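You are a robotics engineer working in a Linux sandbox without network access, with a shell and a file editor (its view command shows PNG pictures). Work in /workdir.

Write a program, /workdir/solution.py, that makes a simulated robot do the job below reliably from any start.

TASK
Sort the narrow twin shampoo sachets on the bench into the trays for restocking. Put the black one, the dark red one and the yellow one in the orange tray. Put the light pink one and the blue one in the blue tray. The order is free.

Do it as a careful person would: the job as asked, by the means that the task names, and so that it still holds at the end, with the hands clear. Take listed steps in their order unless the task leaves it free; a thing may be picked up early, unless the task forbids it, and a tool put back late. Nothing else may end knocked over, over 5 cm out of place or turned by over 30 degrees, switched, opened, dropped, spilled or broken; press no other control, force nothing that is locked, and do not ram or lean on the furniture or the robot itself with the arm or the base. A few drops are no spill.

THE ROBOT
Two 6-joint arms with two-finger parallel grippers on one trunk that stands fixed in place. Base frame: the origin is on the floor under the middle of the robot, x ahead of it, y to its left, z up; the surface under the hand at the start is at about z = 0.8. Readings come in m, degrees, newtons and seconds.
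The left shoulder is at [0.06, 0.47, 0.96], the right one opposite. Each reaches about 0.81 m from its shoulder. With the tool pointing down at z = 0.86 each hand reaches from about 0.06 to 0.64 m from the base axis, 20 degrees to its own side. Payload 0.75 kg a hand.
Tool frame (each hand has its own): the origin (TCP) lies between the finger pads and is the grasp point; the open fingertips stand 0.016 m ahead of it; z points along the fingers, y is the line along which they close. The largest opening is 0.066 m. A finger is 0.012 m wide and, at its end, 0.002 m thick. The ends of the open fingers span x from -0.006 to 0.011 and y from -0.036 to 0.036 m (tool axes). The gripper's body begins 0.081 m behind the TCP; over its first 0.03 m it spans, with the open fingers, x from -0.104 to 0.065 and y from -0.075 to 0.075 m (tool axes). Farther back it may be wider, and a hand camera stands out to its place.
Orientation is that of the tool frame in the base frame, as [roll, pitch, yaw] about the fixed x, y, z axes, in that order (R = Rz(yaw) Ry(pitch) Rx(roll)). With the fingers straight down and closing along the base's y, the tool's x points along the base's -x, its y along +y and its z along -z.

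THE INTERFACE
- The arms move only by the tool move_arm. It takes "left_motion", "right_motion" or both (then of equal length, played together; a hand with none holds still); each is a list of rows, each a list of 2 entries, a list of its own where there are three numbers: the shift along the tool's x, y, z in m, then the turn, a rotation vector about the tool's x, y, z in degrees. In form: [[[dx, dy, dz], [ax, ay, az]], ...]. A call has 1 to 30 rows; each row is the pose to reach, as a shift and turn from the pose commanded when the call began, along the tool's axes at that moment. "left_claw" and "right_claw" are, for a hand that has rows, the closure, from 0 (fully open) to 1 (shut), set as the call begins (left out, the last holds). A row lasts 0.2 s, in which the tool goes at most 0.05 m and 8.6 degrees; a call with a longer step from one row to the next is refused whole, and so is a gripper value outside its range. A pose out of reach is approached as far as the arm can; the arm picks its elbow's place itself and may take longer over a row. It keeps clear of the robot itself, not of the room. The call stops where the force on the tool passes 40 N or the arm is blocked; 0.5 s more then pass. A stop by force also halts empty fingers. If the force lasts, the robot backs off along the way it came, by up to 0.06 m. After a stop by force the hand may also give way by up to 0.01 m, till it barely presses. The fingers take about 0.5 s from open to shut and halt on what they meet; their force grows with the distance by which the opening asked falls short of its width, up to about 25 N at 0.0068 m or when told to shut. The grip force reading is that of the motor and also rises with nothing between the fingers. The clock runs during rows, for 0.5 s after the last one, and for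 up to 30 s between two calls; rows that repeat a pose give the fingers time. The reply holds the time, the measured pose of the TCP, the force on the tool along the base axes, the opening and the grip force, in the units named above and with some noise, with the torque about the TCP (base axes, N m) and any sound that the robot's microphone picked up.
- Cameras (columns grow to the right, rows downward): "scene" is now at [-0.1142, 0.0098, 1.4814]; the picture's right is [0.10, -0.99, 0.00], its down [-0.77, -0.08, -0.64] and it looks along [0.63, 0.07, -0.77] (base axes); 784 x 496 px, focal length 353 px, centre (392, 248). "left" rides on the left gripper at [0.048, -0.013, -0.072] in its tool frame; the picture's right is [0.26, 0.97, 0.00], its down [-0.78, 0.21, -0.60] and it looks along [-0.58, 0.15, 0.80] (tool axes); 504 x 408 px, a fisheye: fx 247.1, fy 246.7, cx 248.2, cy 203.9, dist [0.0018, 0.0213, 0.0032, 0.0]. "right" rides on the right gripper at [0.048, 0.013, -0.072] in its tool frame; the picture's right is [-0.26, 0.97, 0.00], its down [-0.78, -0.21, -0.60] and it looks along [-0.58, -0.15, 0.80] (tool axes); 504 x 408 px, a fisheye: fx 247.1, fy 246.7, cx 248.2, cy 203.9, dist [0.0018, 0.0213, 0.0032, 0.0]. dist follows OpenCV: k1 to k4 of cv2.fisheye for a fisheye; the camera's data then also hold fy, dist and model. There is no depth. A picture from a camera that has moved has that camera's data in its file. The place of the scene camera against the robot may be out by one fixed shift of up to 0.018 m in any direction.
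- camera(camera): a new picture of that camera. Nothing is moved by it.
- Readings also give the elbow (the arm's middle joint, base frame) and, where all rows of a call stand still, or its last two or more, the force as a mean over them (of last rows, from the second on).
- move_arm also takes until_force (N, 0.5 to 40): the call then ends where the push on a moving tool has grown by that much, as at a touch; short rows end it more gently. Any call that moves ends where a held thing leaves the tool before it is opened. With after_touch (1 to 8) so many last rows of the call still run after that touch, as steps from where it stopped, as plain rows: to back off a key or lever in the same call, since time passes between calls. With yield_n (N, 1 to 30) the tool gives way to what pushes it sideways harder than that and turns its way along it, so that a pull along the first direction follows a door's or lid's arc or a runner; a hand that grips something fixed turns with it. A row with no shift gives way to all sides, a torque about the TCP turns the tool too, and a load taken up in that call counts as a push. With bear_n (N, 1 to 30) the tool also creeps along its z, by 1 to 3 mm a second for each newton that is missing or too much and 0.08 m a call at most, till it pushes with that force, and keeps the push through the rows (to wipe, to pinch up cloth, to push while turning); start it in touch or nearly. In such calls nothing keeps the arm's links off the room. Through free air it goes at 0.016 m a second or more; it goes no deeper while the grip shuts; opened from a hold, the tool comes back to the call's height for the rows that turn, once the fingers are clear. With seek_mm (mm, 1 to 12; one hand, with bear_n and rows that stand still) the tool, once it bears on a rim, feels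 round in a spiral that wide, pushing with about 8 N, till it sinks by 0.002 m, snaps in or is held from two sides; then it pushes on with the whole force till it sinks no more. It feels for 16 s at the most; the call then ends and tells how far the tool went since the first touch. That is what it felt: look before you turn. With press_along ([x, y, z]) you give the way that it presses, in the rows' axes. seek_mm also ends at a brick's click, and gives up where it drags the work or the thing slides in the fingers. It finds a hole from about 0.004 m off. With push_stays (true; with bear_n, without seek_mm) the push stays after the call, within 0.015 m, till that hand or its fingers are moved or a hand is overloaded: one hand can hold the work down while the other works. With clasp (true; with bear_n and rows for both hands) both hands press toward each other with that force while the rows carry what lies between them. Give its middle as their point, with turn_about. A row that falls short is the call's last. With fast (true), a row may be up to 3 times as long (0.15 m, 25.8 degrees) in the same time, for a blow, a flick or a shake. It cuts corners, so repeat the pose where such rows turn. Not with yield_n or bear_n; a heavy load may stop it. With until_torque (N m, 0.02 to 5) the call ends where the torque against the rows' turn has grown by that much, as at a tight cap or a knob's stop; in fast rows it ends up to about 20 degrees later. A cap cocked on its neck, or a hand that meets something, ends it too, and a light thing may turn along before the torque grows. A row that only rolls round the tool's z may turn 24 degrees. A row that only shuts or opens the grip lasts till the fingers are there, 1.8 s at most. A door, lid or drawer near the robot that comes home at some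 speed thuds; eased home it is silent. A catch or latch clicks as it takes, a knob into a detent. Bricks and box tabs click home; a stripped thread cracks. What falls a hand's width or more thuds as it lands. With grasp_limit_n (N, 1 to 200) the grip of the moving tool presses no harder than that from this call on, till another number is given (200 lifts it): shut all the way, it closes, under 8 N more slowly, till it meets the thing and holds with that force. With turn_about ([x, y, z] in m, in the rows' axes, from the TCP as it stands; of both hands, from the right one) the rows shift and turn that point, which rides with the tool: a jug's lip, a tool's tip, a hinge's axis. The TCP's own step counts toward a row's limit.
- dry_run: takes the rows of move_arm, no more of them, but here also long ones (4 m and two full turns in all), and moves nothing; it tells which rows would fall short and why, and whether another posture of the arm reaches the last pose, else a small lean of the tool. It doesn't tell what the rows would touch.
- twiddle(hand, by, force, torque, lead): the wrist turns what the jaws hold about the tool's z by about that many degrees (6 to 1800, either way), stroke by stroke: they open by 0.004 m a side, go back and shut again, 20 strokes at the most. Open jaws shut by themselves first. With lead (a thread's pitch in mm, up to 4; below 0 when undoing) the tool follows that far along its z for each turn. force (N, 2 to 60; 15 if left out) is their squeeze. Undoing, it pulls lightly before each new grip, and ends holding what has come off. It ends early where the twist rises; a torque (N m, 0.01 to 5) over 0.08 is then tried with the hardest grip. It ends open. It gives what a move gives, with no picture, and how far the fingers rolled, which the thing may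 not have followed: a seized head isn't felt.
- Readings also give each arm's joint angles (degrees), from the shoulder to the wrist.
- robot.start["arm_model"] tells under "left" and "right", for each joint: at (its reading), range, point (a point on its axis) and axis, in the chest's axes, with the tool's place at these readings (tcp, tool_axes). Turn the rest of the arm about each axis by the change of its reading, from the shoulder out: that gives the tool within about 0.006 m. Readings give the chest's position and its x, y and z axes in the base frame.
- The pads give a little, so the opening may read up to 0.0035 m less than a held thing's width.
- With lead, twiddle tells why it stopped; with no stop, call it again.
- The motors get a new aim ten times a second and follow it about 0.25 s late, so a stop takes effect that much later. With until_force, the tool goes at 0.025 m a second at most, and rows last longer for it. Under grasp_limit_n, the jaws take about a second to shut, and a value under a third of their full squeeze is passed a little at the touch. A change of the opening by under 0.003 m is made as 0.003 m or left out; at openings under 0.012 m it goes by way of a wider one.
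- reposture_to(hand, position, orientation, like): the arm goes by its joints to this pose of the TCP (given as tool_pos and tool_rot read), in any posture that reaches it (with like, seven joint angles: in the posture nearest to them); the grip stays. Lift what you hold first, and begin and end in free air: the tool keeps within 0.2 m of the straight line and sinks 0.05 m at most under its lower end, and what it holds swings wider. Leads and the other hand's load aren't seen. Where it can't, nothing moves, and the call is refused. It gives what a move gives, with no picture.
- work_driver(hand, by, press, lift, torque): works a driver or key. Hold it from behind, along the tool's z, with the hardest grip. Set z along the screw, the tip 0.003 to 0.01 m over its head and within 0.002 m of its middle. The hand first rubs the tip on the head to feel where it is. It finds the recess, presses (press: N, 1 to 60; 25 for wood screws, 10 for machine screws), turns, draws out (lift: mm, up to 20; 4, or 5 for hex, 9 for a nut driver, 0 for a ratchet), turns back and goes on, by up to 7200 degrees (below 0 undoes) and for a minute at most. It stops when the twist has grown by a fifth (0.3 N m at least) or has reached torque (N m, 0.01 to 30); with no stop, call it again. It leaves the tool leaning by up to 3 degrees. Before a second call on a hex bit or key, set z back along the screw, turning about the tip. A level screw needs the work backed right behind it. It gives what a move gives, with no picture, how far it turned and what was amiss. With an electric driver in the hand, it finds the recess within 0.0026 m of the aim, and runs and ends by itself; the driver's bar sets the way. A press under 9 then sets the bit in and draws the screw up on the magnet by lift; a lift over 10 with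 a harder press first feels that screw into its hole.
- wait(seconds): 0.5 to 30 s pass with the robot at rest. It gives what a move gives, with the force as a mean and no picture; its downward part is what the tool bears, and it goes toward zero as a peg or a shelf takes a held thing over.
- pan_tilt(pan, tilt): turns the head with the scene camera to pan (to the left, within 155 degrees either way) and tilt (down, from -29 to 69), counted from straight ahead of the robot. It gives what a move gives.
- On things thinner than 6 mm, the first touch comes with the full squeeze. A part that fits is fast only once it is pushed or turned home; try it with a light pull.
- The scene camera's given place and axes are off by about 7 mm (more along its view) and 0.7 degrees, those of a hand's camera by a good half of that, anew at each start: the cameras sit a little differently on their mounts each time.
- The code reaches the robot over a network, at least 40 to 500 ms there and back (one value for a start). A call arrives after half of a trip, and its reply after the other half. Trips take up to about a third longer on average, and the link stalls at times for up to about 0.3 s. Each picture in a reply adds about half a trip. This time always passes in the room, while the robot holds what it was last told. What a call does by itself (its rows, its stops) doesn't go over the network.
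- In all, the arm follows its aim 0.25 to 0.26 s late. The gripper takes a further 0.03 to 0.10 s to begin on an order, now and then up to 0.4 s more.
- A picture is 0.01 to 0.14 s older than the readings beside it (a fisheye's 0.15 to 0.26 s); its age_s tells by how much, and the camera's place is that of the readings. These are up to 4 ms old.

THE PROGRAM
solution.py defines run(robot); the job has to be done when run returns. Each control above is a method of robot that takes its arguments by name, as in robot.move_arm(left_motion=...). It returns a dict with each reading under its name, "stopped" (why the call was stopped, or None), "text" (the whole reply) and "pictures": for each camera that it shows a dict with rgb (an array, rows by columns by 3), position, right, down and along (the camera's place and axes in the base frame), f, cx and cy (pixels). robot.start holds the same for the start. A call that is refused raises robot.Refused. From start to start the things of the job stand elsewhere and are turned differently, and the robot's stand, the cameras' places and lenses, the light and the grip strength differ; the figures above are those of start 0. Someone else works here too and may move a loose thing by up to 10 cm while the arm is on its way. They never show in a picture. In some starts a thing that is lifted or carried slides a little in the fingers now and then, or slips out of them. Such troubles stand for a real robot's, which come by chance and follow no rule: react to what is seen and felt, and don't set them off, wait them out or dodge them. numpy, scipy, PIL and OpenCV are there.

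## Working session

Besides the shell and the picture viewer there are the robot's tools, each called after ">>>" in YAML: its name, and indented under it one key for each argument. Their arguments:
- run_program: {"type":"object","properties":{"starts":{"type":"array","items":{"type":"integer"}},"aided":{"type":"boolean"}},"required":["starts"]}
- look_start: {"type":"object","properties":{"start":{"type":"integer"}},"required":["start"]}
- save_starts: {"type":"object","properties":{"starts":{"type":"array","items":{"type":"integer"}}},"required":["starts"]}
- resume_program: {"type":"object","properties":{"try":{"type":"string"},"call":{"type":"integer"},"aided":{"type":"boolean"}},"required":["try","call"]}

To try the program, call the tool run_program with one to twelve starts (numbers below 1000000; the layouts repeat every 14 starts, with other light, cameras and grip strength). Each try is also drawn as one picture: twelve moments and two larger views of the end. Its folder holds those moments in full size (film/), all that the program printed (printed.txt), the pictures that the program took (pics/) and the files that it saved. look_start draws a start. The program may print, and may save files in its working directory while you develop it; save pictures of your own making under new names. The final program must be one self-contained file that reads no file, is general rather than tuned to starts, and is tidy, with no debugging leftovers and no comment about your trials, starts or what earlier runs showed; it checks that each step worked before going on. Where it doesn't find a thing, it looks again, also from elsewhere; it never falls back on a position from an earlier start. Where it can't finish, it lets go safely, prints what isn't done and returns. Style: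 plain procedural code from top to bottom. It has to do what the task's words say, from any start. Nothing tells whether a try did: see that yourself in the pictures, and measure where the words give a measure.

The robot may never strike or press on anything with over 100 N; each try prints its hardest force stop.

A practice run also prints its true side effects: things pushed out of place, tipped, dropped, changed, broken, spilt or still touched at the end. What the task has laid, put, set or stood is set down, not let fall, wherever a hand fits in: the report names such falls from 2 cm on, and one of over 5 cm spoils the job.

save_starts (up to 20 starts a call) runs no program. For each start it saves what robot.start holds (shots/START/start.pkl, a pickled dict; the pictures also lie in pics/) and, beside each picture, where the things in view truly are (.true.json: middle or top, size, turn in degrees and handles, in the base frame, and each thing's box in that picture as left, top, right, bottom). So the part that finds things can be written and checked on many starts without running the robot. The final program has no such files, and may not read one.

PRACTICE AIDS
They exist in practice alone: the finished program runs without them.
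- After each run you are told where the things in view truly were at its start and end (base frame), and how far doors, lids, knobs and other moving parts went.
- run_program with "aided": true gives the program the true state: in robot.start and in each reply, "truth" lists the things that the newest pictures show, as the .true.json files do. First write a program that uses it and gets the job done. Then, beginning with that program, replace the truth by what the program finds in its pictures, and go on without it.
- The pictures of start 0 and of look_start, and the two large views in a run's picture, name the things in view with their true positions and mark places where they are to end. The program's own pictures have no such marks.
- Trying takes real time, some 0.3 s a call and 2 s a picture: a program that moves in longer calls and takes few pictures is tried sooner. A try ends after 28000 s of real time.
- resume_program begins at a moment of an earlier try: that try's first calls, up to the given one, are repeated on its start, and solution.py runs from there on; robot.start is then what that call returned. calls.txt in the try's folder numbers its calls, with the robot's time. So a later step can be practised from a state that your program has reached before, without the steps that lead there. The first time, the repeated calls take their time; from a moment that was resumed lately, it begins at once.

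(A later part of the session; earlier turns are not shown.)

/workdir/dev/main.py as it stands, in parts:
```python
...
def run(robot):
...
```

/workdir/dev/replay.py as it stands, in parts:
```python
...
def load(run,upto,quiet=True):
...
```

View /workdir/my/a.png

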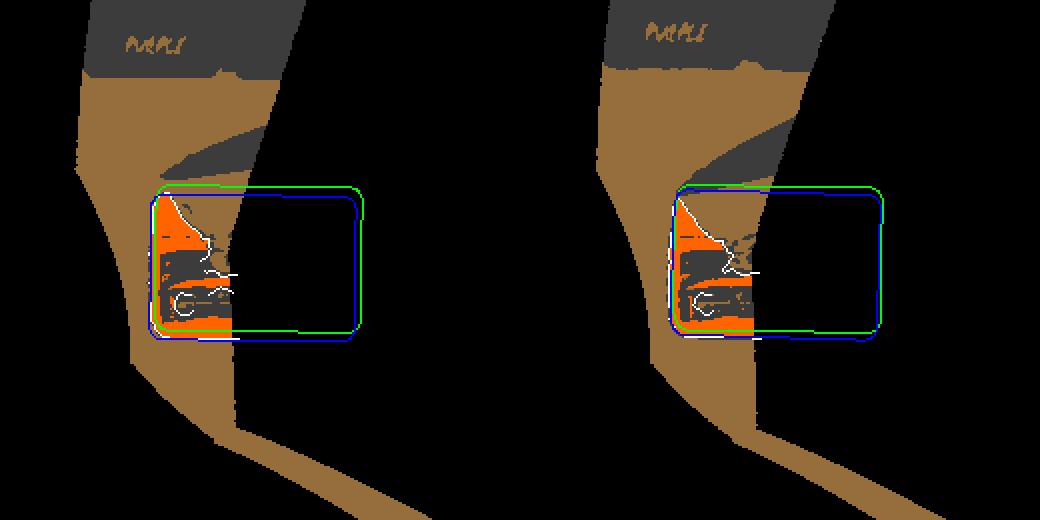

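```bash
cd /workdir/dev; for r in 006_start0 009_start1 010_start12 011_start19 012_start13 016_start13; do echo $r; grep -h "GRIP_FORCE\|PINCH_OPENING\|GAP" ../runs/$r/solution.py | head -5; done; python grips.py 009 010 011 | cut -c1-170
```

```text
006_start0
GRIP_FORCE = 8
        **{hand + "_motion": rows, hand + "_claw": 1 - width / FULL_OPENING}, grasp_limit_n=GRIP_FORCE)
009_start1
GRIP_FORCE = 15
    stand(state, hand, 1, **{hand + "_claw": 1 - width / FULL_OPENING}, grasp_limit_n=GRIP_FORCE)
010_start12
GRIP_FORCE = 15
        stand(state, hand, 1, **{hand + "_claw": 1 - width / FULL_OPENING}, grasp_limit_n=GRIP_FORCE)
011_start19
GRIP_FORCE = 15
        stand(state, hand, 1, **{hand + "_claw": 1 - width / FULL_OPENING}, grasp_limit_n=GRIP_FORCE)
GAP = [0.006]
        stand(state, hand, 1, **{hand + "_claw": 1 - GAP[0] / FULL_OPENING}, grasp_limit_n=GRIP_FORCE)
        print("    pinch", GAP[0], opening(state, hand), state["reading"][hand + "_finger_force"])
012_start13
PINCH_OPENING = 0.004  # holds a sachet doubled up without creasing it
        set_opening(state, hand, PINCH_OPENING)
        if opening(state, hand) < PINCH_OPENING + 0.005:
016_start13
PINCH_OPENING = 0.004  # holds a sachet doubled up without creasing it
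        set_opening(state, hand, PINCH_OPENING)
        if opening(state, hand) < PINCH_OPENING + 0.005:
009_start1 25 y  3 op 2.3 g 17.0 15.2 15.1 13.9 14.8 14.2 15.1 14.8 14.9 | z 14 27 28 27 28 28 29 28 27 
009_start1 65 y -2 op 0.8 g 27.0 | z 20 
009_start1 78 y -5 op 1.6 g 13.4 3.6 3.0 | z 13 119 128 SLIP
009_start1 111 y  0 op 2.0 g 27.1 16.3 15.6 15.9 16.3 16.3 16.3 15.7 16.1 | z 10 14 13 12 12 14 14 14 14 
009_start1 155 y  5 op 2.0 g 16.4 16.0 15.9 16.2 16.1 16.6 16.3 16.0 16.5 | z 8 13 15 11 10 12 11 10 7 
009_start1 193 y  3 op 2.0 g 16.3 16.0 16.3 15.9 15.6 16.2 16.4 15.8 16.2 | z 6 9 10 7 5 5 4 4 4 
009_start1 237 y  2 op 2.0 g 16.2 16.1 16.0 16.3 16.6 16.1 15.9 16.0 16.1 | z 8 8 11 12 11 13 14 15 15 
009_start2 24 y  0 op 1.9 g 15.8 15.5 16.0 15.4 16.2 16.1 15.8 15.4 16.0 | z 9 17 14 14 14 16 17 17 13 
009_start2 62 y  8 op 1.9 g 15.3 15.8 15.8 15.6 15.5 15.8 15.0 15.3 15.1 | z 9 14 12 14 13 15 14 14 15 
009_start2 105 y -2 op 1.9 g 16.1 16.0 15.7 15.5 15.5 14.6 15.4 15.4 15.2 | z 7 9 9 15 15 16 15 15 12 
009_start2 142 y -5 op 1.9 g 15.4 15.3 15.4 15.0 15.4 16.3 15.4 15.7 15.6 | z 8 14 13 14 15 17 18 17 14 
009_start2 189 y -0 op 1.9 g 13.1 12.9 12.8 13.9 13.2 13.2 13.8 13.7 | z 5 9 9 11 12 19 13 9 
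009_start2 217 y  5 op 1.9 g 13.4 13.2 13.5 13.3 15.7 16.0 15.5 15.9 15.7 | z 7 12 12 9 11 9 12 12 12 
009_start6 21 y -1 op 1.9 g 16.1 16.8 17.0 16.2 16.8 16.1 16.5 16.2 16.1 | z 9 7 8 4 3 7 5 4 2 
009_start6 58 y -6 op 1.9 g 14.5 15.0 14.9 15.3 14.9 14.2 14.1 14.0 17.1 | z 4 7 7 5 6 7 7 8 7 
009_start6 96 y -7 op 1.9 g 16.9 16.8 16.5 16.8 16.1 16.6 16.1 16.9 15.5 | z 7 12 13 11 12 11 12 13 15 
009_start6 137 y -3 op 1.9 g 17.1 16.4 16.4 17.0 16.3 16.1 16.5 16.0 15.7 | z 6 9 8 9 9 9 8 8 8 
009_start6 174 y -3 op 1.9 g 17.1 16.5 16.7 16.6 16.5 16.5 16.0 16.3 16.4 | z 7 13 14 21 20 21 21 20 20 
009_start7 29 y  0 op 1.9 g 16.8 16.8 16.5 16.5 16.2 16.1 16.7 | z 9 17 13 13 11 14 14 
009_start7 64 y -9 op 0.0 g 19.1 | z 28 
009_start7 78 y -7 op 1.9 g 16.5 16.9 16.4 17.2 16.5 15.7 16.2 16.5 16.2 | z 10 15 15 17 17 18 17 17 14 
009_start7 114 y -7 op 1.9 g 16.4 16.5 16.9 16.1 16.6 16.3 16.8 16.5 16.4 | z 10 15 16 21 22 19 19 20 17 
009_start7 152 y -2 op 1.9 g 16.8 16.7 16.5 16.4 16.4 16.5 16.8 | z 5 9 11 12 12 15 10 
009_start7 180 y -9 op 1.9 g 16.9 16.7 17.1 16.6 16.8 16.5 16.5 16.5 16.6 | z 6 9 10 12 13 18 18 15 14 
009_start7 218 y -1 op 1.9 g 16.9 16.8 16.6 16.7 15.9 16.3 15.8 | z 7 9 9 9 8 9 5 
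009_start7 245 y -3 op 1.9 g 17.2 16.3 16.8 16.4 16.9 16.9 16.7 16.7 | z 7 9 10 12 13 13 11 12 
010_start12 22 y  5 op 2.0 g 16.5 16.5 16.9 16.9 17.1 16.3 16.3 16.1 16.4 | z 6 11 10 14 16 18 20 22 21 
010_start12 57 y -5 op 2.0 g 16.8 17.0 16.3 16.5 16.6 17.1 16.8 | z 8 12 15 12 10 16 10 
010_start12 90 y  2 op 2.0 g 16.8 16.4 16.8 16.6 17.0 16.3 16.1 16.3 16.5 | z 8 14 14 13 11 13 11 12 12 
010_start12 128 y  7 op 2.0 g 16.5 16.5 16.5 16.3 15.6 16.3 16.5 15.8 16.3 | z 7 10 12 9 10 8 8 8 8 
010_start12 161 y  6 op 2.0 g 16.2 16.6 16.3 17.0 16.9 17.3 15.3 15.0 | z 4 12 14 13 13 13 12 10 
010_start12 194 y -4 op 2.0 g 33.0 16.6 16.8 16.2 16.4 15.9 16.2 16.6 16.5 | z 7 12 13 12 13 11 11 12 11 
010_start13 23 y -4 op 2.1 g 17.0 16.6 17.2 16.2 16.9 16.8 16.6 16.2 15.7 | z 9 13 14 14 15 17 16 15 16 
010_start13 65 y -1 op 1.8 g 16.7 16.9 16.4 16.7 16.6 16.5 17.0 16.6 17.0 | z 9 15 15 14 13 14 14 16 18 
010_start13 99 y -4 op 1.8 g 16.6 16.2 16.8 16.3 16.2 16.1 16.8 16.0 16.6 | z 8 17 16 13 14 9 9 7 7 
010_start13 134 y -4 op 2.1 g 17.6 17.2 18.2 17.4 17.5 13.5 13.6 14.2 13.7 | z 8 14 15 15 15 19 18 19 17 
010_start13 170 y -5 op 2.1 g 16.3 15.3 15.6 15.8 15.3 16.1 15.5 15.8 15.4 | z 6 14 13 12 12 15 16 15 12 
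010_start17 24 y -0 op 2.0 g 13.0 12.9 12.9 12.7 12.7 12.2 12.5 12.3 12.2 | z 6 10 10 8 8 8 8 9 8 
010_start17 62 y -2 op 2.0 g 12.8 12.7 12.3 12.6 12.6 13.3 12.9 12.9 12.4 | z 5 9 9 11 11 12 13 14 16 
010_start17 103 y -3 op 2.0 g 12.7 12.3 12.8 12.1 12.5 12.6 13.0 12.5 | z 9 12 12 12 11 9 14 12 
010_start17 140 y  5 op 2.0 g 12.7 12.4 12.9 13.1 11.9 13.1 12.5 13.0 12.4 | z 7 13 13 10 9 11 11 10 9 
010_start17 173 y  6 op 0.0 g 16.1 | z 20 
010_start17 191 y  7 op 1.9 g 12.3 13.0 12.8 12.8 12.7 12.7 12.5 11.7 | z 9 16 16 14 14 21 22 21 
010_start18 21 y -4 op 1.9 g 14.7 21.6 13.4 13.4 13.8 14.0 13.6 13.2 13.3 | z 8 17 17 11 12 12 10 11 12 
010_start18 56 y  1 op 1.9 g 25.1 15.7 14.7 15.1 15.2 15.4 14.6 14.7 15.2 | z 8 9 10 7 7 7 7 8 8 
010_start18 102 y  5 op 1.9 g 15.4 14.5 14.6 14.7 14.8 14.5 14.9 15.5 | z 5 8 6 6 5 6 8 5 
010_start19 21 y -4 op 1.9 g 14.4 14.1 14.3 14.1 13.9 14.3 13.7 14.1 13.3 | z 8 10 13 13 14 9 12 7 10 
010_start19 55 y -3 op 1.9 g 13.6 13.9 13.8 13.7 14.3 13.9 14.1 13.5 14.3 | z 8 10 10 11 10 16 18 17 17 
010_start19 94 y  2 op 1.9 g 14.6 14.0 13.5 14.6 14.4 13.8 14.1 14.2 | z 6 10 12 13 13 12 14 12 
010_start19 126 y -0 op 1.9 g 14.1 14.1 14.2 14.5 14.1 14.1 13.7 14.4 14.5 | z 4 9 9 14 13 13 12 12 12 
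010_start19 161 y -3 op 1.9 g 14.2 13.9 13.7 14.2 13.4 14.2 14.1 13.9 14.6 | z 8 14 15 16 15 16 14 18 16 
010_start22 23 y  1 op 2.0 g 16.8 16.5 17.0 16.8 14.6 14.2 14.7 15.2 14.1 | z 9 10 11 10 11 11 11 11 11 
010_start22 59 y  2 op 2.0 g 12.9 13.0 13.1 12.6 13.1 16.4 17.0 16.3 16.9 | z 6 8 7 7 5 6 7 8 9 
010_start22 97 y 10 op 2.0 g 16.2 16.7 16.1 16.9 16.2 16.8 16.8 15.5 16.1 | z 5 9 8 16 16 16 13 12 14 
010_start22 131 y 11 op 2.0 g 16.4 16.7 19.9 12.5 12.7 12.3 12.4 12.6 | z 6 14 13 17 18 13 15 13 
010_start22 159 y -3 op 2.0 g 15.8 15.4 15.7 15.3 15.4 15.3 15.4 16.0 15.4 | z 6 8 8 11 10 11 11 11 12 
010_start22 207 y 12 op 2.0 g 17.2 17.0 16.7 15.9 16.6 17.4 16.7 16.5 | z 5 10 11 15 17 16 14 9 
010_start22 239 y -2 op 2.0 g 16.6 17.2 16.4 16.0 16.9 16.7 16.5 16.8 17.3 | z 6 10 10 13 10 11 11 9 11 
010_start23 23 y  1 op 1.8 g 25.6 15.7 15.6 15.7 15.8 15.9 15.5 15.4 15.3 | z 6 9 9 9 9 9 8 8 9 
010_start23 62 y  0 op 2.0 g 15.2 16.1 15.6 15.6 15.7 15.5 15.5 15.3 | z 9 12 14 12 10 11 10 10 
010_start23 95 y -1 op 2.0 g 15.7 15.1 16.1 15.5 15.9 15.1 15.2 14.9 15.3 | z 10 24 17 24 25 26 25 21 13 
010_start23 133 y  3 op 2.0 g 15.9 15.7 15.7 15.9 15.7 15.5 15.7 15.9 13.3 | z 8 10 9 9 10 10 11 10 9 
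010_start23 167 y -2 op 2.0 g 15.8 15.5 15.9 15.1 15.3 15.9 15.3 15.5 15.1 | z 6 6 7 6 6 4 4 8 9 
010_start24 20 y -1 op 1.9 g 13.2 13.1 13.4 13.4 14.0 14.0 13.1 13.8 13.5 | z 8 8 9 8 8 9 9 8 7 
010_start24 54 y  0 op 1.9 g 13.1 12.8 13.2 12.9 13.2 13.1 13.1 13.1 13.1 | z 6 5 7 7 7 6 5 3 2 
010_start24 82 y -1 op 1.9 g 13.1 13.1 13.2 13.1 12.7 13.0 13.1 12.9 | z 9 11 11 14 13 14 13 13 
010_start24 119 y -2 op 1.9 g 12.7 12.6 12.5 12.6 12.6 12.1 12.8 12.4 12.4 | z 6 15 16 15 14 19 18 18 18 
010_start24 152 y  3 op 1.9 g 13.2 13.8 13.4 13.5 12.9 13.0 13.0 13.2 13.0 | z 9 10 11 8 5 7 7 10 10 
010_start24 186 y -8 op 1.9 g 22.4 13.5 13.1 12.9 13.1 12.8 13.3 | z 9 13 21 22 18 17 17 
011_start19 22 y -5 op 9.0 g 0.5 0.2 0.0 0.1 0.7 0.1 0.0 | z 5 19 19 22 29 23 15 
011_start19 47 y -4 op 7.4 g 0.8 1.1 0.5 0.7 0.3 1.1 1.1 0.4 | z 5 6 6 8 8 8 8 4 
011_start19 73 y -4 op 6.1 g 0.3 0.3 0.9 1.0 0.7 0.8 1.0 | z 2 4 4 4 3 4 3 
011_start19 98 y -5 op 3.2 g 2.2 1.8 2.0 1.4 2.1 1.8 1.3 | z 4 4 4 5 4 5 4 
011_start19 124 y -4 op 9.9 g 1.2 0.7 0.8 0.0 0.5 0.1 0.7 0.9 | z 8 12 11 13 12 12 12 11 
011_start19 149 y -2 op 7.7 g 2.2 1.3 1.6 1.9 1.6 1.4 1.5 1.6 | z 8 10 11 12 11 11 11 10 
011_start19 175 y -2 op 6.1 g 0.1 0.6 0.9 1.3 0.9 0.7 0.6 1.3 | z 8 11 10 12 11 10 11 10 
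011_start19 200 y -2 op 6.1 g 0.7 3.8 2.9 3.6 3.4 3.3 3.2 3.5 | z 8 11 11 11 11 11 11 10 
011_start19 230 y -5 op 9.3 g 1.0 0.5 0.5 0.1 0.1 0.4 | z 7 18 19 18 18 9 
011_start19 255 y -4 op 6.7 g 2.0 0.9 1.6 1.4 1.1 1.4 1.1 1.0 | z 8 12 12 12 13 12 12 10 
011_start19 281 y -3 op 5.4 g 3.5 3.3 2.4 2.8 3.5 3.2 3.0 2.8 | z 9 12 13 13 13 12 13 11 
011_start19 308 y -6 op 3.2 g 5.2 2.8 2.8 3.2 2.5 2.4 2.6 3.2 2.9 | z 8 13 14 13 13 13 13 12 11 
011_start19 337 y -0 op 9.0 g 0.9 0.8 0.5 0.5 0.3 1.0 1.0 0.5 | z 6 8 8 10 10 10 10 9 
011_start19 361 y  0 op 2.6 g 8.4 1.3 1.1 1.1 0.9 1.0 0.8 1.1 0.9 | z 5 10 10 12 10 10 11 11 10 
011_start19 387 y -0 op 1.9 g 13.8 1.8 1.7 1.8 1.4 1.5 2.4 1.5 | z 5 8 9 11 10 10 10 9 
011_start19 412 y  1 op 3.2 g 3.5 3.2 3.8 4.2 3.1 2.4 3.1 2.8 | z 7 8 8 9 8 8 9 9 
011_start19 441 y  2 op 9.0 g 0.1 0.9 0.2 0.1 0.1 0.1 0.0 0.3 0.6 | z 5 8 9 10 9 9 10 10 8 
011_start19 469 y  4 op 7.4 g 1.1 0.9 0.8 1.1 1.1 0.9 0.4 1.5 0.8 | z 9 10 10 11 9 10 11 10 8 
011_start19 496 y  3 op 6.1 g 1.4 1.7 1.7 1.5 0.8 1.8 1.6 1.5 | z 6 9 9 8 9 8 8 8 
011_start19 523 y  2 op 4.5 g 1.3 1.4 1.2 1.2 28.2 1.6 0.7 1.2 | z 6 7 8 9 11 11 11 9 
011_start24 21 y -1 op 9.6 g 1.2 0.6 1.1 0.7 0.5 0.7 0.4 0.8 | z 12 17 16 14 15 15 14 13 
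011_start24 46 y -1 op 6.5 g 0.4 0.5 0.1 0.4 0.1 0.4 0.3 0.4 | z 9 13 13 12 13 14 14 11 
011_start24 72 y -0 op 1.9 g 11.9 2.0 12.4 0.1 0.7 0.9 0.9 0.3 | z 8 9 10 9 9 10 10 10 
011_start24 96 y -1 op 3.7 g 2.4 2.3 2.2 1.7 2.1 1.7 2.0 2.4 | z 9 10 10 9 10 10 10 10 
011_start24 126 y  0 op 9.6 g 1.6 1.0 1.4 0.7 1.2 1.8 1.0 2.0 | z 9 11 12 11 11 11 12 11 
011_start24 153 y -2 op 6.8 g 1.4 1.5 1.8 1.5 1.5 2.2 1.7 1.7 | z 9 14 15 14 15 15 15 12 
011_start24 181 y  0 op 5.6 g 1.5 1.5 1.3 1.4 1.0 1.0 1.0 1.0 1.2 | z 8 13 13 14 14 13 13 13 12 
011_start24 209 y -0 op 1.9 g 19.1 3.8 2.9 3.4 2.9 3.3 3.0 2.9 | z 9 16 17 17 17 16 16 12 
011_start24 239 y -2 op 9.6 g 2.4 0.7 0.5 0.1 0.1 0.1 0.0 0.1 0.1 | z 9 12 12 106 129 131 51 36 6 SLIP
011_start24 272 y -1 op 10.9 g 2.4 0.9 0.3 0.6 0.5 0.4 0.8 0.4 | z 9 13 12 15 18 19 19 13 
011_start24 297 y -1 op 5.0 g 0.9 0.6 0.6 0.8 0.4 0.1 1.0 1.1 1.3 | z 8 10 10 8 10 10 11 10 9 
011_start24 323 y -2 op 1.9 g 10.2 0.3 0.5 0.7 0.7 0.4 0.5 0.4 | z 6 11 11 12 14 14 17 12 
011_start24 347 y -3 op 3.1 g 2.4 2.5 2.4 1.8 2.0 1.9 1.7 2.1 | z 7 11 11 9 10 10 11 10 
011_start24 376 y -3 op 10.5 g 2.2 0.0 0.2 0.2 0.6 0.0 0.4 0.2 | z 8 15 16 16 17 17 16 13 
011_start24 403 y -2 op 6.5 g 1.0 0.2 0.7 1.1 1.2 1.0 0.8 | z 6 9 8 9 9 8 9 
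011_start24 427 y -2 op 4.7 g 0.7 1.0 1.5 1.2 1.3 0.9 1.0 | z 6 8 8 8 8 8 7 
011_start24 452 y -1 op 3.1 g 1.7 2.1 2.2 1.6 2.3 2.6 2.2 2.6 | z 5 10 9 9 8 9 8 8 
```

```bash
cd /workdir/dev; python flat.py 009 010 011 016| cut -c1-150
```

```text
../runs/009_start1/log.pkl
  38 r op 0.0016 k2 held 25/50x122/125 top 42 z 15 -> 46/49x132/132 top 15 z 8 jump 10 moves 0
  66 r op 0.0008 k0 held 46/48x132/133 top 9 z 4 -> 48/49x133/133 top 8 z 3 jump 0 moves 26
  81 r op 0.0 k0 held 48/49x133/133 top 8 z 3 -> 48/49x133/133 top 8 z 3 jump 0 moves 0
  127 r op 0.002 k0 held 25/45x120/127 top 48 z 26 -> 27/47x132/132 top 34 z 18 jump 2 moves 0
  168 l op 0.002 k4 held 20/49x114/130 top 73 z 29 -> 47/48x132/133 top 15 z 9 jump 8 moves 0
  206 l op 0.002 k1 held 37/38x120/143 top 77 z 38 -> 48/48x142/142 top 23 z 15 jump 10 moves 0
  250 l op 0.002 k3 held 42/43x113/131 top 55 z 41 -> 43/44x142/142 top 32 z 23 jump 7 moves 0
../runs/009_start2/log.pkl
  38 l op 0.0019 k4 held 35/42x69/88 top 44 z 23 -> 16/46x76/99 top 27 z 14 jump 8 moves 0
  77 l op 0.0019 k1 held 14/46x112/138 top 62 z 36 -> 48/48x141/142 top 24 z 14 jump 15 moves 0
  119 r op 0.0019 k0 held 23/45x123/128 top 38 z 23 -> 48/48x132/132 top 15 z 8 jump 10 moves 0
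  157 r op 0.0019 k2 held 45/48x91/113 top 78 z 40 -> 39/47x131/132 top 22 z 14 jump 25 moves 0
  197 r op 0.0019 k3 held 23/44x127/130 top 32 z 12 -> 23/30x127/140 top 205 z 172 jump 7 moves 378
  231 l op 0.0019 k3 held 24/32x129/130 top 80 z 43 -> 19/44x139/140 top 40 z 18 jump 0 moves 19
../runs/009_start6/log.pkl
  34 l op 0.0019 k4 held 26/28x96/113 top 50 z 29 -> 47/48x131/132 top 20 z 10 jump 26 moves 0
  73 l op 0.0015 k1 held 15/40x128/129 top 61 z 37 -> 27/42x141/144 top 18 z 11 jump 19 moves 0
  111 l op 0.0019 k3 held 3/26x127/136 top 54 z 37 -> 6/46x135/137 top 42 z 16 jump 41 moves 202
  149 r op 0.0017 k2 held 24/48x111/139 top 80 z 38 -> 45/47x132/132 top 19 z 10 jump 8 moves 0
  187 r op 0.0019 k0 held 14/34x108/113 top 78 z 45 -> 41/46x131/132 top 24 z 14 jump 41 moves 0
../runs/009_start7/log.pkl
  39 r op 0.0019 k2 held 35/35x112/116 top 34 z 21 -> 34/34x132/133 top 16 z 9 jump 9 moves 0
  65 r op 0.0 k3 held 43/43x143/143 top 8 z 4 -> 40/45x132/132 top 34 z 19 jump 0 moves 562
  90 r op 0.0019 k3 held 40/44x132/132 top 34 z 19 -> 43/44x142/143 top 15 z 8 jump 6 moves 0
  126 r op 0.0019 k0 held 35/35x111/127 top 33 z 22 -> 35/47x131/133 top 23 z 13 jump 11 moves 0
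  159 l op 0.0019 k1 held 40/40x133/142 top 34 z 12 -> 17/36x123/124 top 196 z 167 jump 19 moves 343
  192 r op 0.0019 k1 held 34/39x135/141 top 50 z 26 -> 47/49x142/142 top 23 z 14 jump 5 moves 0
  225 l op 0.0019 k4 held 31/40x113/129 top 34 z 16 -> 26/45x99/119 top 205 z 174 jump 2 moves 454
  256 r op 0.0019 k4 held 26/48x116/119 top 58 z 34 -> 46/47x130/132 top 30 z 20 jump 12 moves 0
../runs/010_start12/log.pkl
  33 r op 0.002 k0 held 44/50x58/96 top 22 z 8 -> 48/49x132/132 top 11 z 5 jump 18 moves 0
  66 r op 0.002 k2 held 28/41x107/109 top 46 z 26 -> 46/47x131/132 top 16 z 9 jump 18 moves 0
  101 l op 0.002 k3 held 44/49x95/100 top 43 z 24 -> 43/43x141/142 top 15 z 9 jump 2 moves 0
  139 l op 0.0018 k4 held 21/34x108/115 top 72 z 35 -> 42/46x131/131 top 26 z 15 jump 8 moves 0
  171 l op 0.002 k1 held 33/50x125/140 top 66 z 44 -> 48/49x142/143 top 27 z 18 jump 7 moves 0
  205 r op 0.002 k0 held 33/41x118/124 top 53 z 32 -> 47/48x131/132 top 20 z 12 jump 7 moves 0
../runs/010_start13/log.pkl
  38 r op 0.0021 k0 held 49/57x65/78 top 39 z 20 -> 30/48x91/96 top 19 z 11 jump 4 moves 0
  77 r op 0.0018 k2 held 21/49x105/119 top 45 z 26 -> 24/47x126/131 top 31 z 18 jump 6 moves 0
  110 l op 0.0018 k4 held 44/45x87/90 top 66 z 35 -> 47/47x131/132 top 14 z 8 jump 9 moves 0
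  145 l op 0.0018 k3 held 25/43x106/139 top 43 z 26 -> 43/43x139/141 top 20 z 12 jump 11 moves 0
  181 l op 0.0021 k1 held 1/50x92/111 top 63 z 37 -> 41/43x58/60 top 47 z 18 jump 10 moves 68
../runs/010_start17/log.pkl
  35 l op 0.0019 k4 held 27/37x97/127 top 42 z 28 -> 48/48x132/132 top 19 z 10 jump 7 moves 0
  73 r op 0.002 k0 held 37/42x100/119 top 39 z 25 -> 46/48x131/132 top 17 z 9 jump 1 moves 0
  113 r op 0.002 k2 held 10/49x98/123 top 53 z 34 -> 39/41x130/133 top 46 z 22 jump 6 moves 0
  151 l op 0.0019 k1 held 19/43x134/142 top 48 z 33 -> 46/48x141/143 top 22 z 12 jump 21 moves 3
  174 l op 0.0 k3 held 43/43x143/143 top 8 z 3 -> 16/44x135/140 top 119 z 105 jump 37 moves 362
  201 l op 0.0019 k3 held 21/43x139/142 top 76 z 37 -> 37/42x141/143 top 33 z 17 jump 13 moves 1
../runs/010_start18/log.pkl
  33 r op 0.0019 k2 held 33/43x121/133 top 43 z 24 -> 47/48x132/133 top 15 z 9 jump 5 moves 0
  68 r op 0.0019 k0 held 14/48x106/116 top 81 z 38 -> 47/49x131/132 top 23 z 14 jump 7 moves 0
  110 l op 0.0019 k4 held 31/48x102/103 top 34 z 14 -> 47/48x132/132 top 14 z 5 jump 27 moves 0
../runs/010_start19/log.pkl
  32 r op 0.0019 k2 held 34/49x106/132 top 70 z 28 -> 48/48x133/133 top 15 z 8 jump 22 moves 0
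  67 r op 0.0019 k0 held 20/45x81/101 top 43 z 23 -> 26/39x93/128 top 27 z 13 jump 1 moves 0
  104 l op 0.0019 k4 held 31/39x90/102 top 47 z 30 -> 48/48x132/133 top 15 z 9 jump 26 moves 0
  137 l op 0.0019 k3 held 25/38x125/132 top 71 z 39 -> 43/43x141/142 top 25 z 14 jump 5 moves 0
  172 l op 0.0019 k1 held 35/46x110/125 top 56 z 36 -> 46/48x137/142 top 28 z 18 jump 5 moves 0
../runs/010_start22/log.pkl
  35 r op 0.002 k0 held 34/42x107/124 top 55 z 25 -> 48/49x131/132 top 15 z 9 jump 9 moves 0
  71 r op 0.0017 k2 held 17/29x99/120 top 47 z 32 -> 20/30x110/128 top 32 z 19 jump 4 moves 0
  109 l op 0.002 k1 held 36/48x66/90 top 79 z 34 -> 32/48x80/81 top 18 z 9 jump 20 moves 0
  140 l op 0.002 k3 held 31/42x118/132 top 22 z 9 -> 42/42x141/141 top 11 z 5 jump 3 moves 0
  189 l op 0.002 k4 held 3/43x100/123 top 30 z 16 -> 48/49x132/132 top 11 z 5 jump 2 moves 0
  217 l op 0.002 k3 held 12/43x126/129 top 85 z 35 -> 41/43x141/141 top 35 z 16 jump 10 moves 0
  250 l op 0.002 k4 held 4/15x119/119 top 91 z 44 -> 8/20x118/127 top 38 z 20 jump 36 moves 51
../runs/010_start23/log.pkl
  43 l op 0.0018 k4 held 27/34x125/131 top 33 z 15 -> 27/27x133/134 top 12 z 5 jump 6 moves 0
  72 l op 0.002 k1 held 21/48x125/143 top 47 z 23 -> 32/49x143/144 top 15 z 9 jump 2 moves 0
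  106 l op 0.002 k3 held 31/44x105/110 top 57 z 26 -> 43/43x140/141 top 21 z 13 jump 18 moves 0
  144 r op 0.002 k0 held 6/48x107/121 top 63 z 33 -> 42/48x132/133 top 16 z 10 jump 30 moves 0
  178 r op 0.002 k2 held 21/37x129/130 top 67 z 36 -> 48/49x132/132 top 20 z 11 jump 15 moves 0
../runs/010_start24/log.pkl
  31 l op 0.0019 k4 held 42/44x117/118 top 48 z 27 -> 47/48x131/132 top 17 z 9 jump 4 moves 0
  64 l op 0.0019 k1 held 40/41x123/124 top 36 z 18 -> 48/48x143/143 top 14 z 6 jump 4 moves 0
  92 l op 0.0019 k3 held 26/32x107/120 top 68 z 36 -> 42/43x140/143 top 28 z 16 jump 8 moves 0
  130 r op 0.0019 k2 held 43/46x126/132 top 39 z 24 -> 48/48x132/132 top 15 z 9 jump 3 moves 0
  164 r op 0.0019 k0 held 14/30x120/126 top 60 z 36 -> 32/47x131/134 top 28 z 16 jump 14 moves 0
  195 l op 0.0019 k1 held 46/62x69/73 top 60 z 32 -> 40/47x96/123 top 49 z 28 jump 7 moves 0
../runs/011_start19/log.pkl
  30 r op 0.009 k0 held 34/37x116/118 top 18 z 7 -> 14/25x130/136 top 69 z 41 jump 22 moves 705
  56 r op 0.0074 k0 held 25/28x130/133 top 35 z 19 -> 19/27x131/132 top 33 z 18 jump 5 moves 689
  81 r op 0.0045 k0 held 19/27x131/132 top 33 z 18 -> 23/26x130/132 top 35 z 17 jump 4 moves 698
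  106 r op 0.0032 k0 held 23/26x130/132 top 35 z 17 -> 49/49x133/133 top 11 z 4 jump 3 moves 0
  133 l op 0.0096 k1 held 37/41x138/139 top 25 z 11 -> 36/42x137/139 top 24 z 10 jump 4 moves 453
  158 l op 0.0074 k1 held 36/42x137/139 top 24 z 10 -> 39/43x135/138 top 55 z 45 jump 5 moves 429
  184 l op 0.0042 k1 held 38/43x135/139 top 18 z 10 -> 37/41x131/141 top 20 z 10 jump 11 moves 445
  209 l op 0.0026 k1 held 37/41x131/141 top 20 z 10 -> 47/48x142/142 top 13 z 5 jump 4 moves 0
  237 r op 0.009 k2 held 25/46x128/133 top 28 z 12 -> 20/48x130/130 top 67 z 47 jump 1 moves 630
  264 r op 0.0067 k2 held 19/48x130/132 top 27 z 11 -> 16/49x129/131 top 57 z 38 jump 8 moves 654
  290 r op 0.0054 k2 held 17/49x129/132 top 28 z 11 -> 16/48x128/129 top 159 z 137 jump 6 moves 554
  318 r op 0.0038 k2 held 16/48x130/130 top 31 z 12 -> 48/49x133/134 top 10 z 5 jump 3 moves 0
  346 l op 0.009 k3 held 41/43x133/141 top 35 z 11 -> 42/44x136/138 top 26 z 12 jump 26 moves 685
  371 l op 0.007 k3 held 42/44x136/138 top 26 z 12 -> 42/44x134/139 top 22 z 12 jump 22 moves 677
  396 l op 0.0045 k3 held 42/44x134/139 top 22 z 12 -> 42/44x131/141 top 31 z 13 jump 0 moves 659
  421 l op 0.0032 k3 held 42/44x131/141 top 31 z 13 -> 43/44x142/142 top 13 z 5 jump 25 moves 0
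  451 l op 0.009 k4 held 17/38x129/131 top 29 z 13 -> 27/29x126/130 top 155 z 141 jump 4 moves 495
  479 l op 0.0074 k4 held 23/29x128/130 top 26 z 13 -> 21/40x124/130 top 62 z 43 jump 16 moves 612
  505 l op 0.0048 k4 held 20/43x126/130 top 32 z 14 -> 21/21x131/132 top 66 z 49 jump 1 moves 584
../runs/011_start24/log.pkl
  30 l op 0.009 k0 held 34/35x124/134 top 24 z 10 -> 18/26x132/132 top 22 z 10 jump 3 moves 688
  55 l op 0.0065 k0 held 18/26x132/132 top 22 z 10 -> 14/28x131/131 top 57 z 45 jump 3 moves 658
  81 l op 0.0053 k0 held 14/28x131/131 top 24 z 13 -> 47/48x131/133 top 10 z 4 jump 3 moves 703
  105 l op 0.0037 k0 held 17/30x131/131 top 21 z 11 -> 47/48x131/133 top 10 z 4 jump 1 moves 0
  135 l op 0.0093 k1 held 43/44x136/140 top 26 z 12 -> 40/44x136/139 top 62 z 45 jump 1 moves 611
  162 l op 0.0071 k1 held 43/45x137/137 top 21 z 9 -> 41/42x137/138 top 142 z 131 jump 0 moves 507
  191 l op 0.0053 k1 held 43/43x137/138 top 21 z 11 -> 40/42x132/140 top 62 z 45 jump 2 moves 617
  218 l op 0.0034 k1 held 31/42x137/139 top 26 z 9 -> 48/48x143/143 top 13 z 5 jump 12 moves 0
  249 r op 0.009 k2 held 48/48x131/132 top 39 z 12 -> 48/48x131/132 top 39 z 12 jump 0 moves 0
  281 l op 0.0099 k3 held 39/41x137/139 top 25 z 10 -> 39/40x135/141 top 56 z 40 jump 1 moves 348
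  307 l op 0.0068 k3 held 39/39x135/142 top 28 z 11 -> 33/33x131/143 top 23 z 10 jump 0 moves 376
  332 l op 0.0056 k3 held 33/33x131/143 top 23 z 10 -> 43/43x142/143 top 14 z 5 jump 4 moves 379
  356 l op 0.0028 k3 held 38/39x134/139 top 25 z 12 -> 43/43x142/143 top 14 z 5 jump 5 moves 0
  385 l op 0.0099 k4 held 28/29x130/130 top 25 z 10 -> 26/28x130/131 top 63 z 47 jump 1 moves 723
  411 l op 0.0068 k4 held 25/29x129/132 top 27 z 13 -> 48/48x133/133 top 14 z 5 jump 1 moves 768
  435 l op 0.0047 k4 held 22/29x129/132 top 32 z 14 -> 26/27x127/132 top 65 z 43 jump 2 moves 727
../runs/016_start13/log.pkl
../runs/016_start16/log.pkl
  215 r op 0.0043 k3 held 18/41x139/140 top 29 z 13 -> 18/18x142/145 top 179 z 125 jump 8 moves 125
../runs/016_start18/log.pkl
../runs/016_start20/log.pkl
../runs/016_start21/log.pkl
../runs/016_start22/log.pkl
```

```bash
cd /workdir/dev; cat > g2.py <<'E'
"""each hold: opening/force sequence"""
import sys,pickle,glob,numpy as np
for pre in sys.argv[1:]:
  for f in sorted(glob.glob(f'/workdir/runs/{pre}*/log.pkl')):
    st,L=pickle.load(open(f,'rb')); run=f.split('/')[-2]; cur=None
    for i,(n,kw,r) in enumerate(L):
        if n!='move_arm': continue
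        h='left' if 'left_motion' in kw else 'right'
        if r[h+'_opening']<0.015:
            if cur is None: cur=[f'{run[4:]} {i+1} {h[0]}']
            cur.append(f"{1000*r[h+'_opening']:.1f}/{r[h+'_finger_force']:.1f}"+('!' if r['stopped'] and 'left the tool' in r['stopped'] else '')+('S' if kw.get(h+'_claw')==1 else ''))
        elif cur is not None:
            print(' '.join(cur)); cur=None
E
python g2.py 017; echo; python g2.py 016
```

```text
start28 22 l 3.9/0.7! 4.0/0.5 3.1/1.5 3.1/1.0 3.1/1.8 3.1/1.0 3.0/1.2 3.1/1.4 3.1/1.8 3.1/1.6
start28 60 l 1.8/33.3 3.9/0.3 1.8/32.2S 1.7/32.8 1.7/32.8 1.5/32.0 1.2/31.2 1.5/32.1 1.6/32.0 1.6/32.7 1.6/32.2
start28 98 l 4.0/3.9 3.5/3.1 3.5/2.0 3.4/1.8 3.4/2.2 3.4/2.5 3.4/2.9 3.5/2.5 3.5/2.8 3.5/3.2 3.5/3.0 3.5/2.9 3.5/2.6 3.4/2.6
start28 139 r 3.5/2.6 3.3/1.5 3.2/1.9! 3.3/1.5 3.2/2.5 3.2/1.5 3.2/1.8 3.2/2.0
start28 176 r 2.0/23.7! 1.9/29.3 4.6/2.1 1.9/25.0 1.9/29.7 1.9/29.8 4.4/1.5 1.9/30.6 4.1/1.7
start29 24 r 1.8/28.4! 3.9/4.5 3.6/3.8 3.6/3.7 3.4/3.1 3.4/2.8 3.1/1.8! 3.1/1.9 3.1/2.2 3.1/1.9 3.1/1.7
start29 62 r 4.4/1.9! 4.4/2.4 1.8/30.4 2.1/28.9 4.2/1.5 4.2/0.9 2.9/2.1 2.9/2.2 2.9/2.4 2.9/2.4
start29 100 l 3.4/5.1! 3.4/5.0 3.1/3.7 3.1/2.9 2.6/3.1 2.6/3.7 2.6/2.5 2.6/3.4 2.6/2.3
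start29 140 l 4.7/1.9! 4.2/1.7 4.4/1.5 4.4/3.0 1.8/31.6 1.8/31.3 3.6/0.8 3.6/0.7 3.4/1.0 3.4/1.1
start29 178 l 3.6/2.4 3.6/2.7 3.6/2.5 3.6/2.1 3.6/2.4 3.6/1.4 3.6/2.2 3.4/2.1 3.6/2.2
start30 23 l 4.1/3.0 3.7/2.2 3.7/2.0 3.7/2.3 3.7/2.5 3.7/2.8 3.7/1.8 3.7/2.3 3.7/2.4
start30 59 l 3.3/1.7 3.0/1.2 3.0/1.6 3.0/1.2 3.0/1.1 3.0/1.3 3.0/0.8 3.0/1.5
start30 96 r 3.3/3.5 3.3/3.5! 3.0/3.1 3.0/2.5 3.0/2.6 3.0/2.1 3.0/2.5 3.0/3.0 3.0/2.5 3.0/2.6
start30 135 r 4.4/1.0! 4.4/1.5 4.1/1.0 1.9/31.3 1.9/30.6 1.9/27.1 3.0/1.4 3.0/1.7 3.3/3.0 3.0/2.0 3.0/1.7
start30 214 r 4.4/0.9! 1.9/32.7 4.1/0.8 1.9/32.3 3.0/1.0 3.0/1.0 3.0/0.8 3.0/1.2
start30 242 l 4.4/1.7 1.9/33.6 4.1/0.0 0.0/26.1S
start30 264 l 1.9/32.7 4.1/0.4 3.3/0.3 1.5/33.1S 1.1/33.7 1.1/33.3 0.7/32.6 0.7/33.3 0.7/32.4
start30 292 l 1.9/31.4 1.9/26.4 3.7/0.0 0.0/25.7S
start30 312 l 1.9/31.4 4.1/1.4 4.4/1.5 1.5/31.1 3.0/0.4 1.5/33.5S 1.5/32.6 0.7/33.4 0.4/29.7
start31 34 r 3.8/0.2 4.1/0.5 3.9/0.6 4.3/1.0 2.8/1.4 2.8/1.5 2.8/1.3 2.8/1.9 2.8/2.0 2.8/1.5 2.8/1.4
start31 73 r 2.0/27.7 3.4/2.7 4.2/0.9 2.9/2.5 2.9/2.1 2.9/2.5 2.9/2.4 2.9/2.1
start31 109 l 2.0/31.0 4.3/1.6 2.8/4.1 2.8/4.5 2.7/4.6 2.7/3.2 2.5/3.6 2.5/3.5
start31 144 l 3.6/5.1 2.8/3.2! 2.5/1.4 2.4/0.9 2.5/1.3 2.5/1.6 2.5/1.7 2.5/2.0 2.7/1.7 2.5/1.5
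start31 183 l 4.3/2.1 3.4/2.3 3.4/2.9 2.7/2.2 2.0/29.1 4.2/1.4 3.1/2.4 3.2/2.4
start32 27 r 4.5/1.6! 2.0/29.9 4.3/1.5 4.0/7.2 3.5/2.3 3.5/2.2 3.2/2.4 3.2/2.2
start32 66 r 1.8/32.6 1.8/31.9 3.7/0.0 1.8/33.6S 1.8/33.1 1.8/33.2 1.5/32.7 1.5/33.0 1.8/32.8 1.8/33.1 1.8/33.0 1.8/32.9 1.8/33.3
start32 107 l 4.5/2.1! 4.3/2.1 4.3/1.9 2.7/1.6 2.7/1.4 2.7/1.9 2.7/1.5 2.7/1.5 2.7/1.9 2.7/1.3 2.7/1.5
start32 146 l 2.0/31.0 2.0/32.0 3.0/2.4 3.0/3.1 3.0/3.0 3.0/2.4 3.2/3.1 3.2/2.9 3.2/2.8
start32 186 l 2.0/29.3 4.0/1.0 4.0/0.9 1.8/32.8 3.5/1.6 1.8/32.2 2.5/0.0 2.5/0.1 2.5/0.0 0.0/25.8S 0.0/26.1 0.0/25.9
start33 21 r 1.9/29.4! 1.9/28.7! 1.9/30.2 3.0/2.3 2.7/4.1 2.7/3.6 2.7/3.3 2.7/3.7 2.7/3.7 2.7/3.3 2.6/3.6 2.7/2.8 2.6/3.6 2.5/2.7
start33 66 r 1.8/32.1 2.4/1.9 3.7/0.3 1.7/32.8S 1.7/32.6 1.7/33.1 1.4/32.0 1.1/31.2 1.2/31.7 1.0/30.9 1.0/31.0 1.1/31.0 1.2/31.2 1.2/31.2 1.0/31.1 1.0/31.0 1.0/30.6 1.2/31.4 1.1/30.8 1.1/31.7
start33 119 l 2.9/2.6 2.5/1.2 2.5/1.1 2.7/2.0 2.6/1.5 2.7/2.5 2.6/2.2 2.6/1.7 2.6/1.5
start33 155 l 1.9/33.4 4.3/1.0 4.3/1.1 2.8/1.3 2.9/1.8 2.8/2.3 2.8/0.8 3.0/2.2
start33 190 l 4.0/1.3 2.0/22.4! 2.7/1.8 2.9/2.2 2.9/2.1 2.9/2.1 2.8/2.2 2.8/1.8 2.8/1.7 2.8/1.7
start34 24 l 3.5/2.6 3.5/3.4 3.7/3.4 3.5/2.9 3.5/3.8 3.5/3.3 3.7/3.5 3.7/2.9
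start34 60 l 1.5/28.7 3.2/1.2 3.2/1.7 3.2/1.6 3.2/1.6 3.2/1.1 3.2/1.6 3.2/1.3 3.2/0.8 3.2/1.3
start34 96 l 3.7/1.4 4.3/1.6 4.3/1.2 4.3/1.2 4.3/0.9 3.5/0.0 3.5/0.1 3.5/0.1 3.5/0.1 0.0/25.8S 0.0/26.4 0.0/26.0
start34 132 r 3.7/2.4 4.0/1.1 4.3/1.6 2.7/2.4 2.7/1.5 2.7/1.9 2.7/2.1 2.7/2.2
start34 169 r 4.5/2.1! 4.3/0.8 4.0/1.1 3.0/2.2 3.0/2.2 3.0/2.1 3.0/2.6 3.0/2.6 3.0/2.7 3.2/3.2 3.0/2.0

start13 20 r 4.5/2.0 4.5/2.1 4.5/1.6 4.5/1.6 4.5/1.8 4.5/1.5 4.5/2.1 4.5/2.1 4.5/1.8
start13 57 r 4.8/2.3! 4.8/2.5 4.8/3.1 4.8/2.4 4.8/2.8 4.8/2.5 4.8/3.0 4.8/2.3 4.8/2.0
start13 102 l 4.2/1.7 4.2/1.8 4.2/1.1 4.2/1.7 4.2/1.5 3.9/1.1 3.9/0.9 3.9/1.1 3.9/1.0 3.9/1.8
start13 138 l 4.5/1.7 4.2/1.7 4.2/1.3 4.2/1.9 4.2/1.3 4.2/0.8 4.2/0.9 4.2/1.0 4.2/1.0 4.2/0.2
start13 176 l 4.5/2.6 4.5/2.3 4.5/2.0 4.5/1.4 4.5/2.3 4.5/1.7 4.5/1.6 4.5/2.1 4.5/1.9
start16 19 l 4.2/1.1! 4.2/0.6 4.3/1.7 4.3/0.6 4.2/1.5 4.2/1.1 4.2/1.5 4.0/1.5 4.0/0.7
start16 56 l 3.7/2.7 3.6/1.7 3.6/1.6 3.7/1.7 3.7/1.8 3.7/2.3 3.7/1.9 3.7/1.1 3.7/1.8 3.7/2.3
start16 94 r 4.6/3.2 4.5/3.3 4.5/3.4 4.5/2.3 4.5/2.9 4.5/2.9 4.5/2.4 4.5/3.3 4.5/2.9
start16 132 r 3.0/2.3 2.9/2.4 2.9/2.1 2.9/2.2 2.9/2.0 3.0/2.8 3.0/2.8 3.0/2.5 3.0/2.7 3.0/2.7
start16 208 r 4.3/1.5 4.3/1.7 4.3/1.1 4.2/1.3 4.2/1.4 4.3/1.7 4.3/1.7
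start16 237 l 4.2/0.9 4.0/0.6 4.0/0.7 4.0/0.0 4.0/0.0 4.0/0.0 4.0/0.1 4.0/0.1 4.0/0.1 4.0/0.1
start16 274 l 3.4/2.3 3.4/2.1 3.3/1.8 3.3/1.8 3.4/1.8 3.3/1.6 3.3/1.7 3.3/2.4
start18 21 r 1.9/20.8 4.6/1.3 4.6/1.8 4.6/1.4 4.6/2.4 4.6/1.5 4.6/2.1 4.6/1.8 4.6/1.9
start18 56 r 4.6/2.0 4.6/1.7 4.6/1.4 4.6/1.8 4.6/1.6 4.6/2.3 4.6/2.0 4.6/1.2 4.6/2.0 4.6/2.0 4.6/2.3
start18 105 l 4.3/1.3! 4.3/0.9 4.6/1.5 4.6/2.0 4.6/2.0 4.6/2.0 4.6/2.0 4.6/1.2 4.6/1.4 4.6/2.2 4.6/1.7
start18 146 l 4.6/1.9 4.6/1.9 4.6/1.6 4.3/1.9 4.3/1.2 4.3/1.6 4.3/0.9 4.3/1.5 4.3/1.6
start18 184 l 4.3/2.4 4.3/2.0 4.3/1.5 4.3/1.9 4.3/1.3 4.3/1.9 4.3/2.0 4.3/2.0 4.3/1.6 4.3/2.0
start20 20 l 4.3/1.6 4.1/0.8 4.1/1.7 4.1/1.1 4.1/1.0 4.1/0.8 4.1/1.4 4.1/1.4 4.1/1.2
start20 58 l 4.1/1.7 4.1/1.4 4.1/2.0 4.1/1.8 4.1/1.0 3.9/1.1 3.9/0.8 3.9/1.7 3.9/1.1 3.9/1.7
start20 94 l 4.4/1.7 4.3/0.9 4.3/0.6 4.3/1.0 4.3/0.9 4.3/0.8 4.3/1.1 4.3/0.8 4.3/0.9
start20 132 r 3.9/0.0 4.8/2.8 4.8/1.8 4.8/3.0 4.8/2.6 4.8/3.3 4.8/2.2 4.8/2.8
start20 167 r 4.8/2.8 4.6/2.8 4.6/2.5 4.4/1.7 4.3/2.0 4.3/1.8 4.3/2.1 4.3/1.7 4.3/2.0
start21 20 r 4.6/2.2 4.6/1.5 4.6/2.1 4.6/2.1 4.6/2.1 4.6/1.8 4.6/1.7
start21 56 r 3.8/0.1 4.0/0.5 4.0/0.8 4.1/0.5 4.1/0.8 4.1/0.9 4.1/0.6 4.1/0.8 4.1/0.9
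start21 93 r 5.6/5.4 4.6/2.1 4.6/2.1 4.4/1.9 4.3/1.4 4.3/1.5 4.3/2.2 4.3/1.5 4.3/1.1
start21 132 r 4.2/3.7 4.0/3.5! 4.0/3.7 4.0/3.4 3.8/2.7 3.8/2.7 3.8/3.0 3.8/3.0 3.8/3.1 3.8/2.4 3.8/2.5
start21 173 l 4.7/3.0 4.2/1.7! 4.2/1.2 4.2/1.2 4.1/1.3 4.1/1.2 4.1/1.1 3.8/0.8 3.8/0.6 3.8/0.6 3.8/1.0 3.8/0.2 3.8/0.4
start22 23 r 4.6/2.1 4.6/1.7 4.6/1.4 4.6/1.9 4.3/1.6 4.3/1.5 4.3/1.6 4.3/2.3
start22 59 r 4.6/2.4! 4.6/2.4 4.6/1.9 4.6/2.1 4.6/1.9 4.6/2.0 4.6/1.1 4.3/2.0 4.3/1.8 4.3/1.9 4.3/1.4
start22 102 l 4.3/1.1 4.3/1.9 4.3/1.8 4.3/1.3 4.3/1.7 4.3/1.9 4.3/1.5 4.3/1.3 4.3/1.7
start22 144 l 4.3/1.3 4.3/1.9 4.6/2.2 4.6/2.3 4.6/2.0 4.6/2.0 4.6/2.1 4.6/1.5 4.6/2.3
start22 180 l 4.6/4.3 4.0/1.1! 4.0/0.9 3.6/1.1 3.3/0.0 3.3/0.1 3.3/0.1 3.3/0.2 3.3/0.0 3.3/0.2 3.3/0.1
start22 219 l 4.0/1.6 4.0/2.4 4.0/2.1 4.0/1.4 4.0/2.1 4.0/1.6 4.0/1.9 4.0/2.0 4.0/1.4
```

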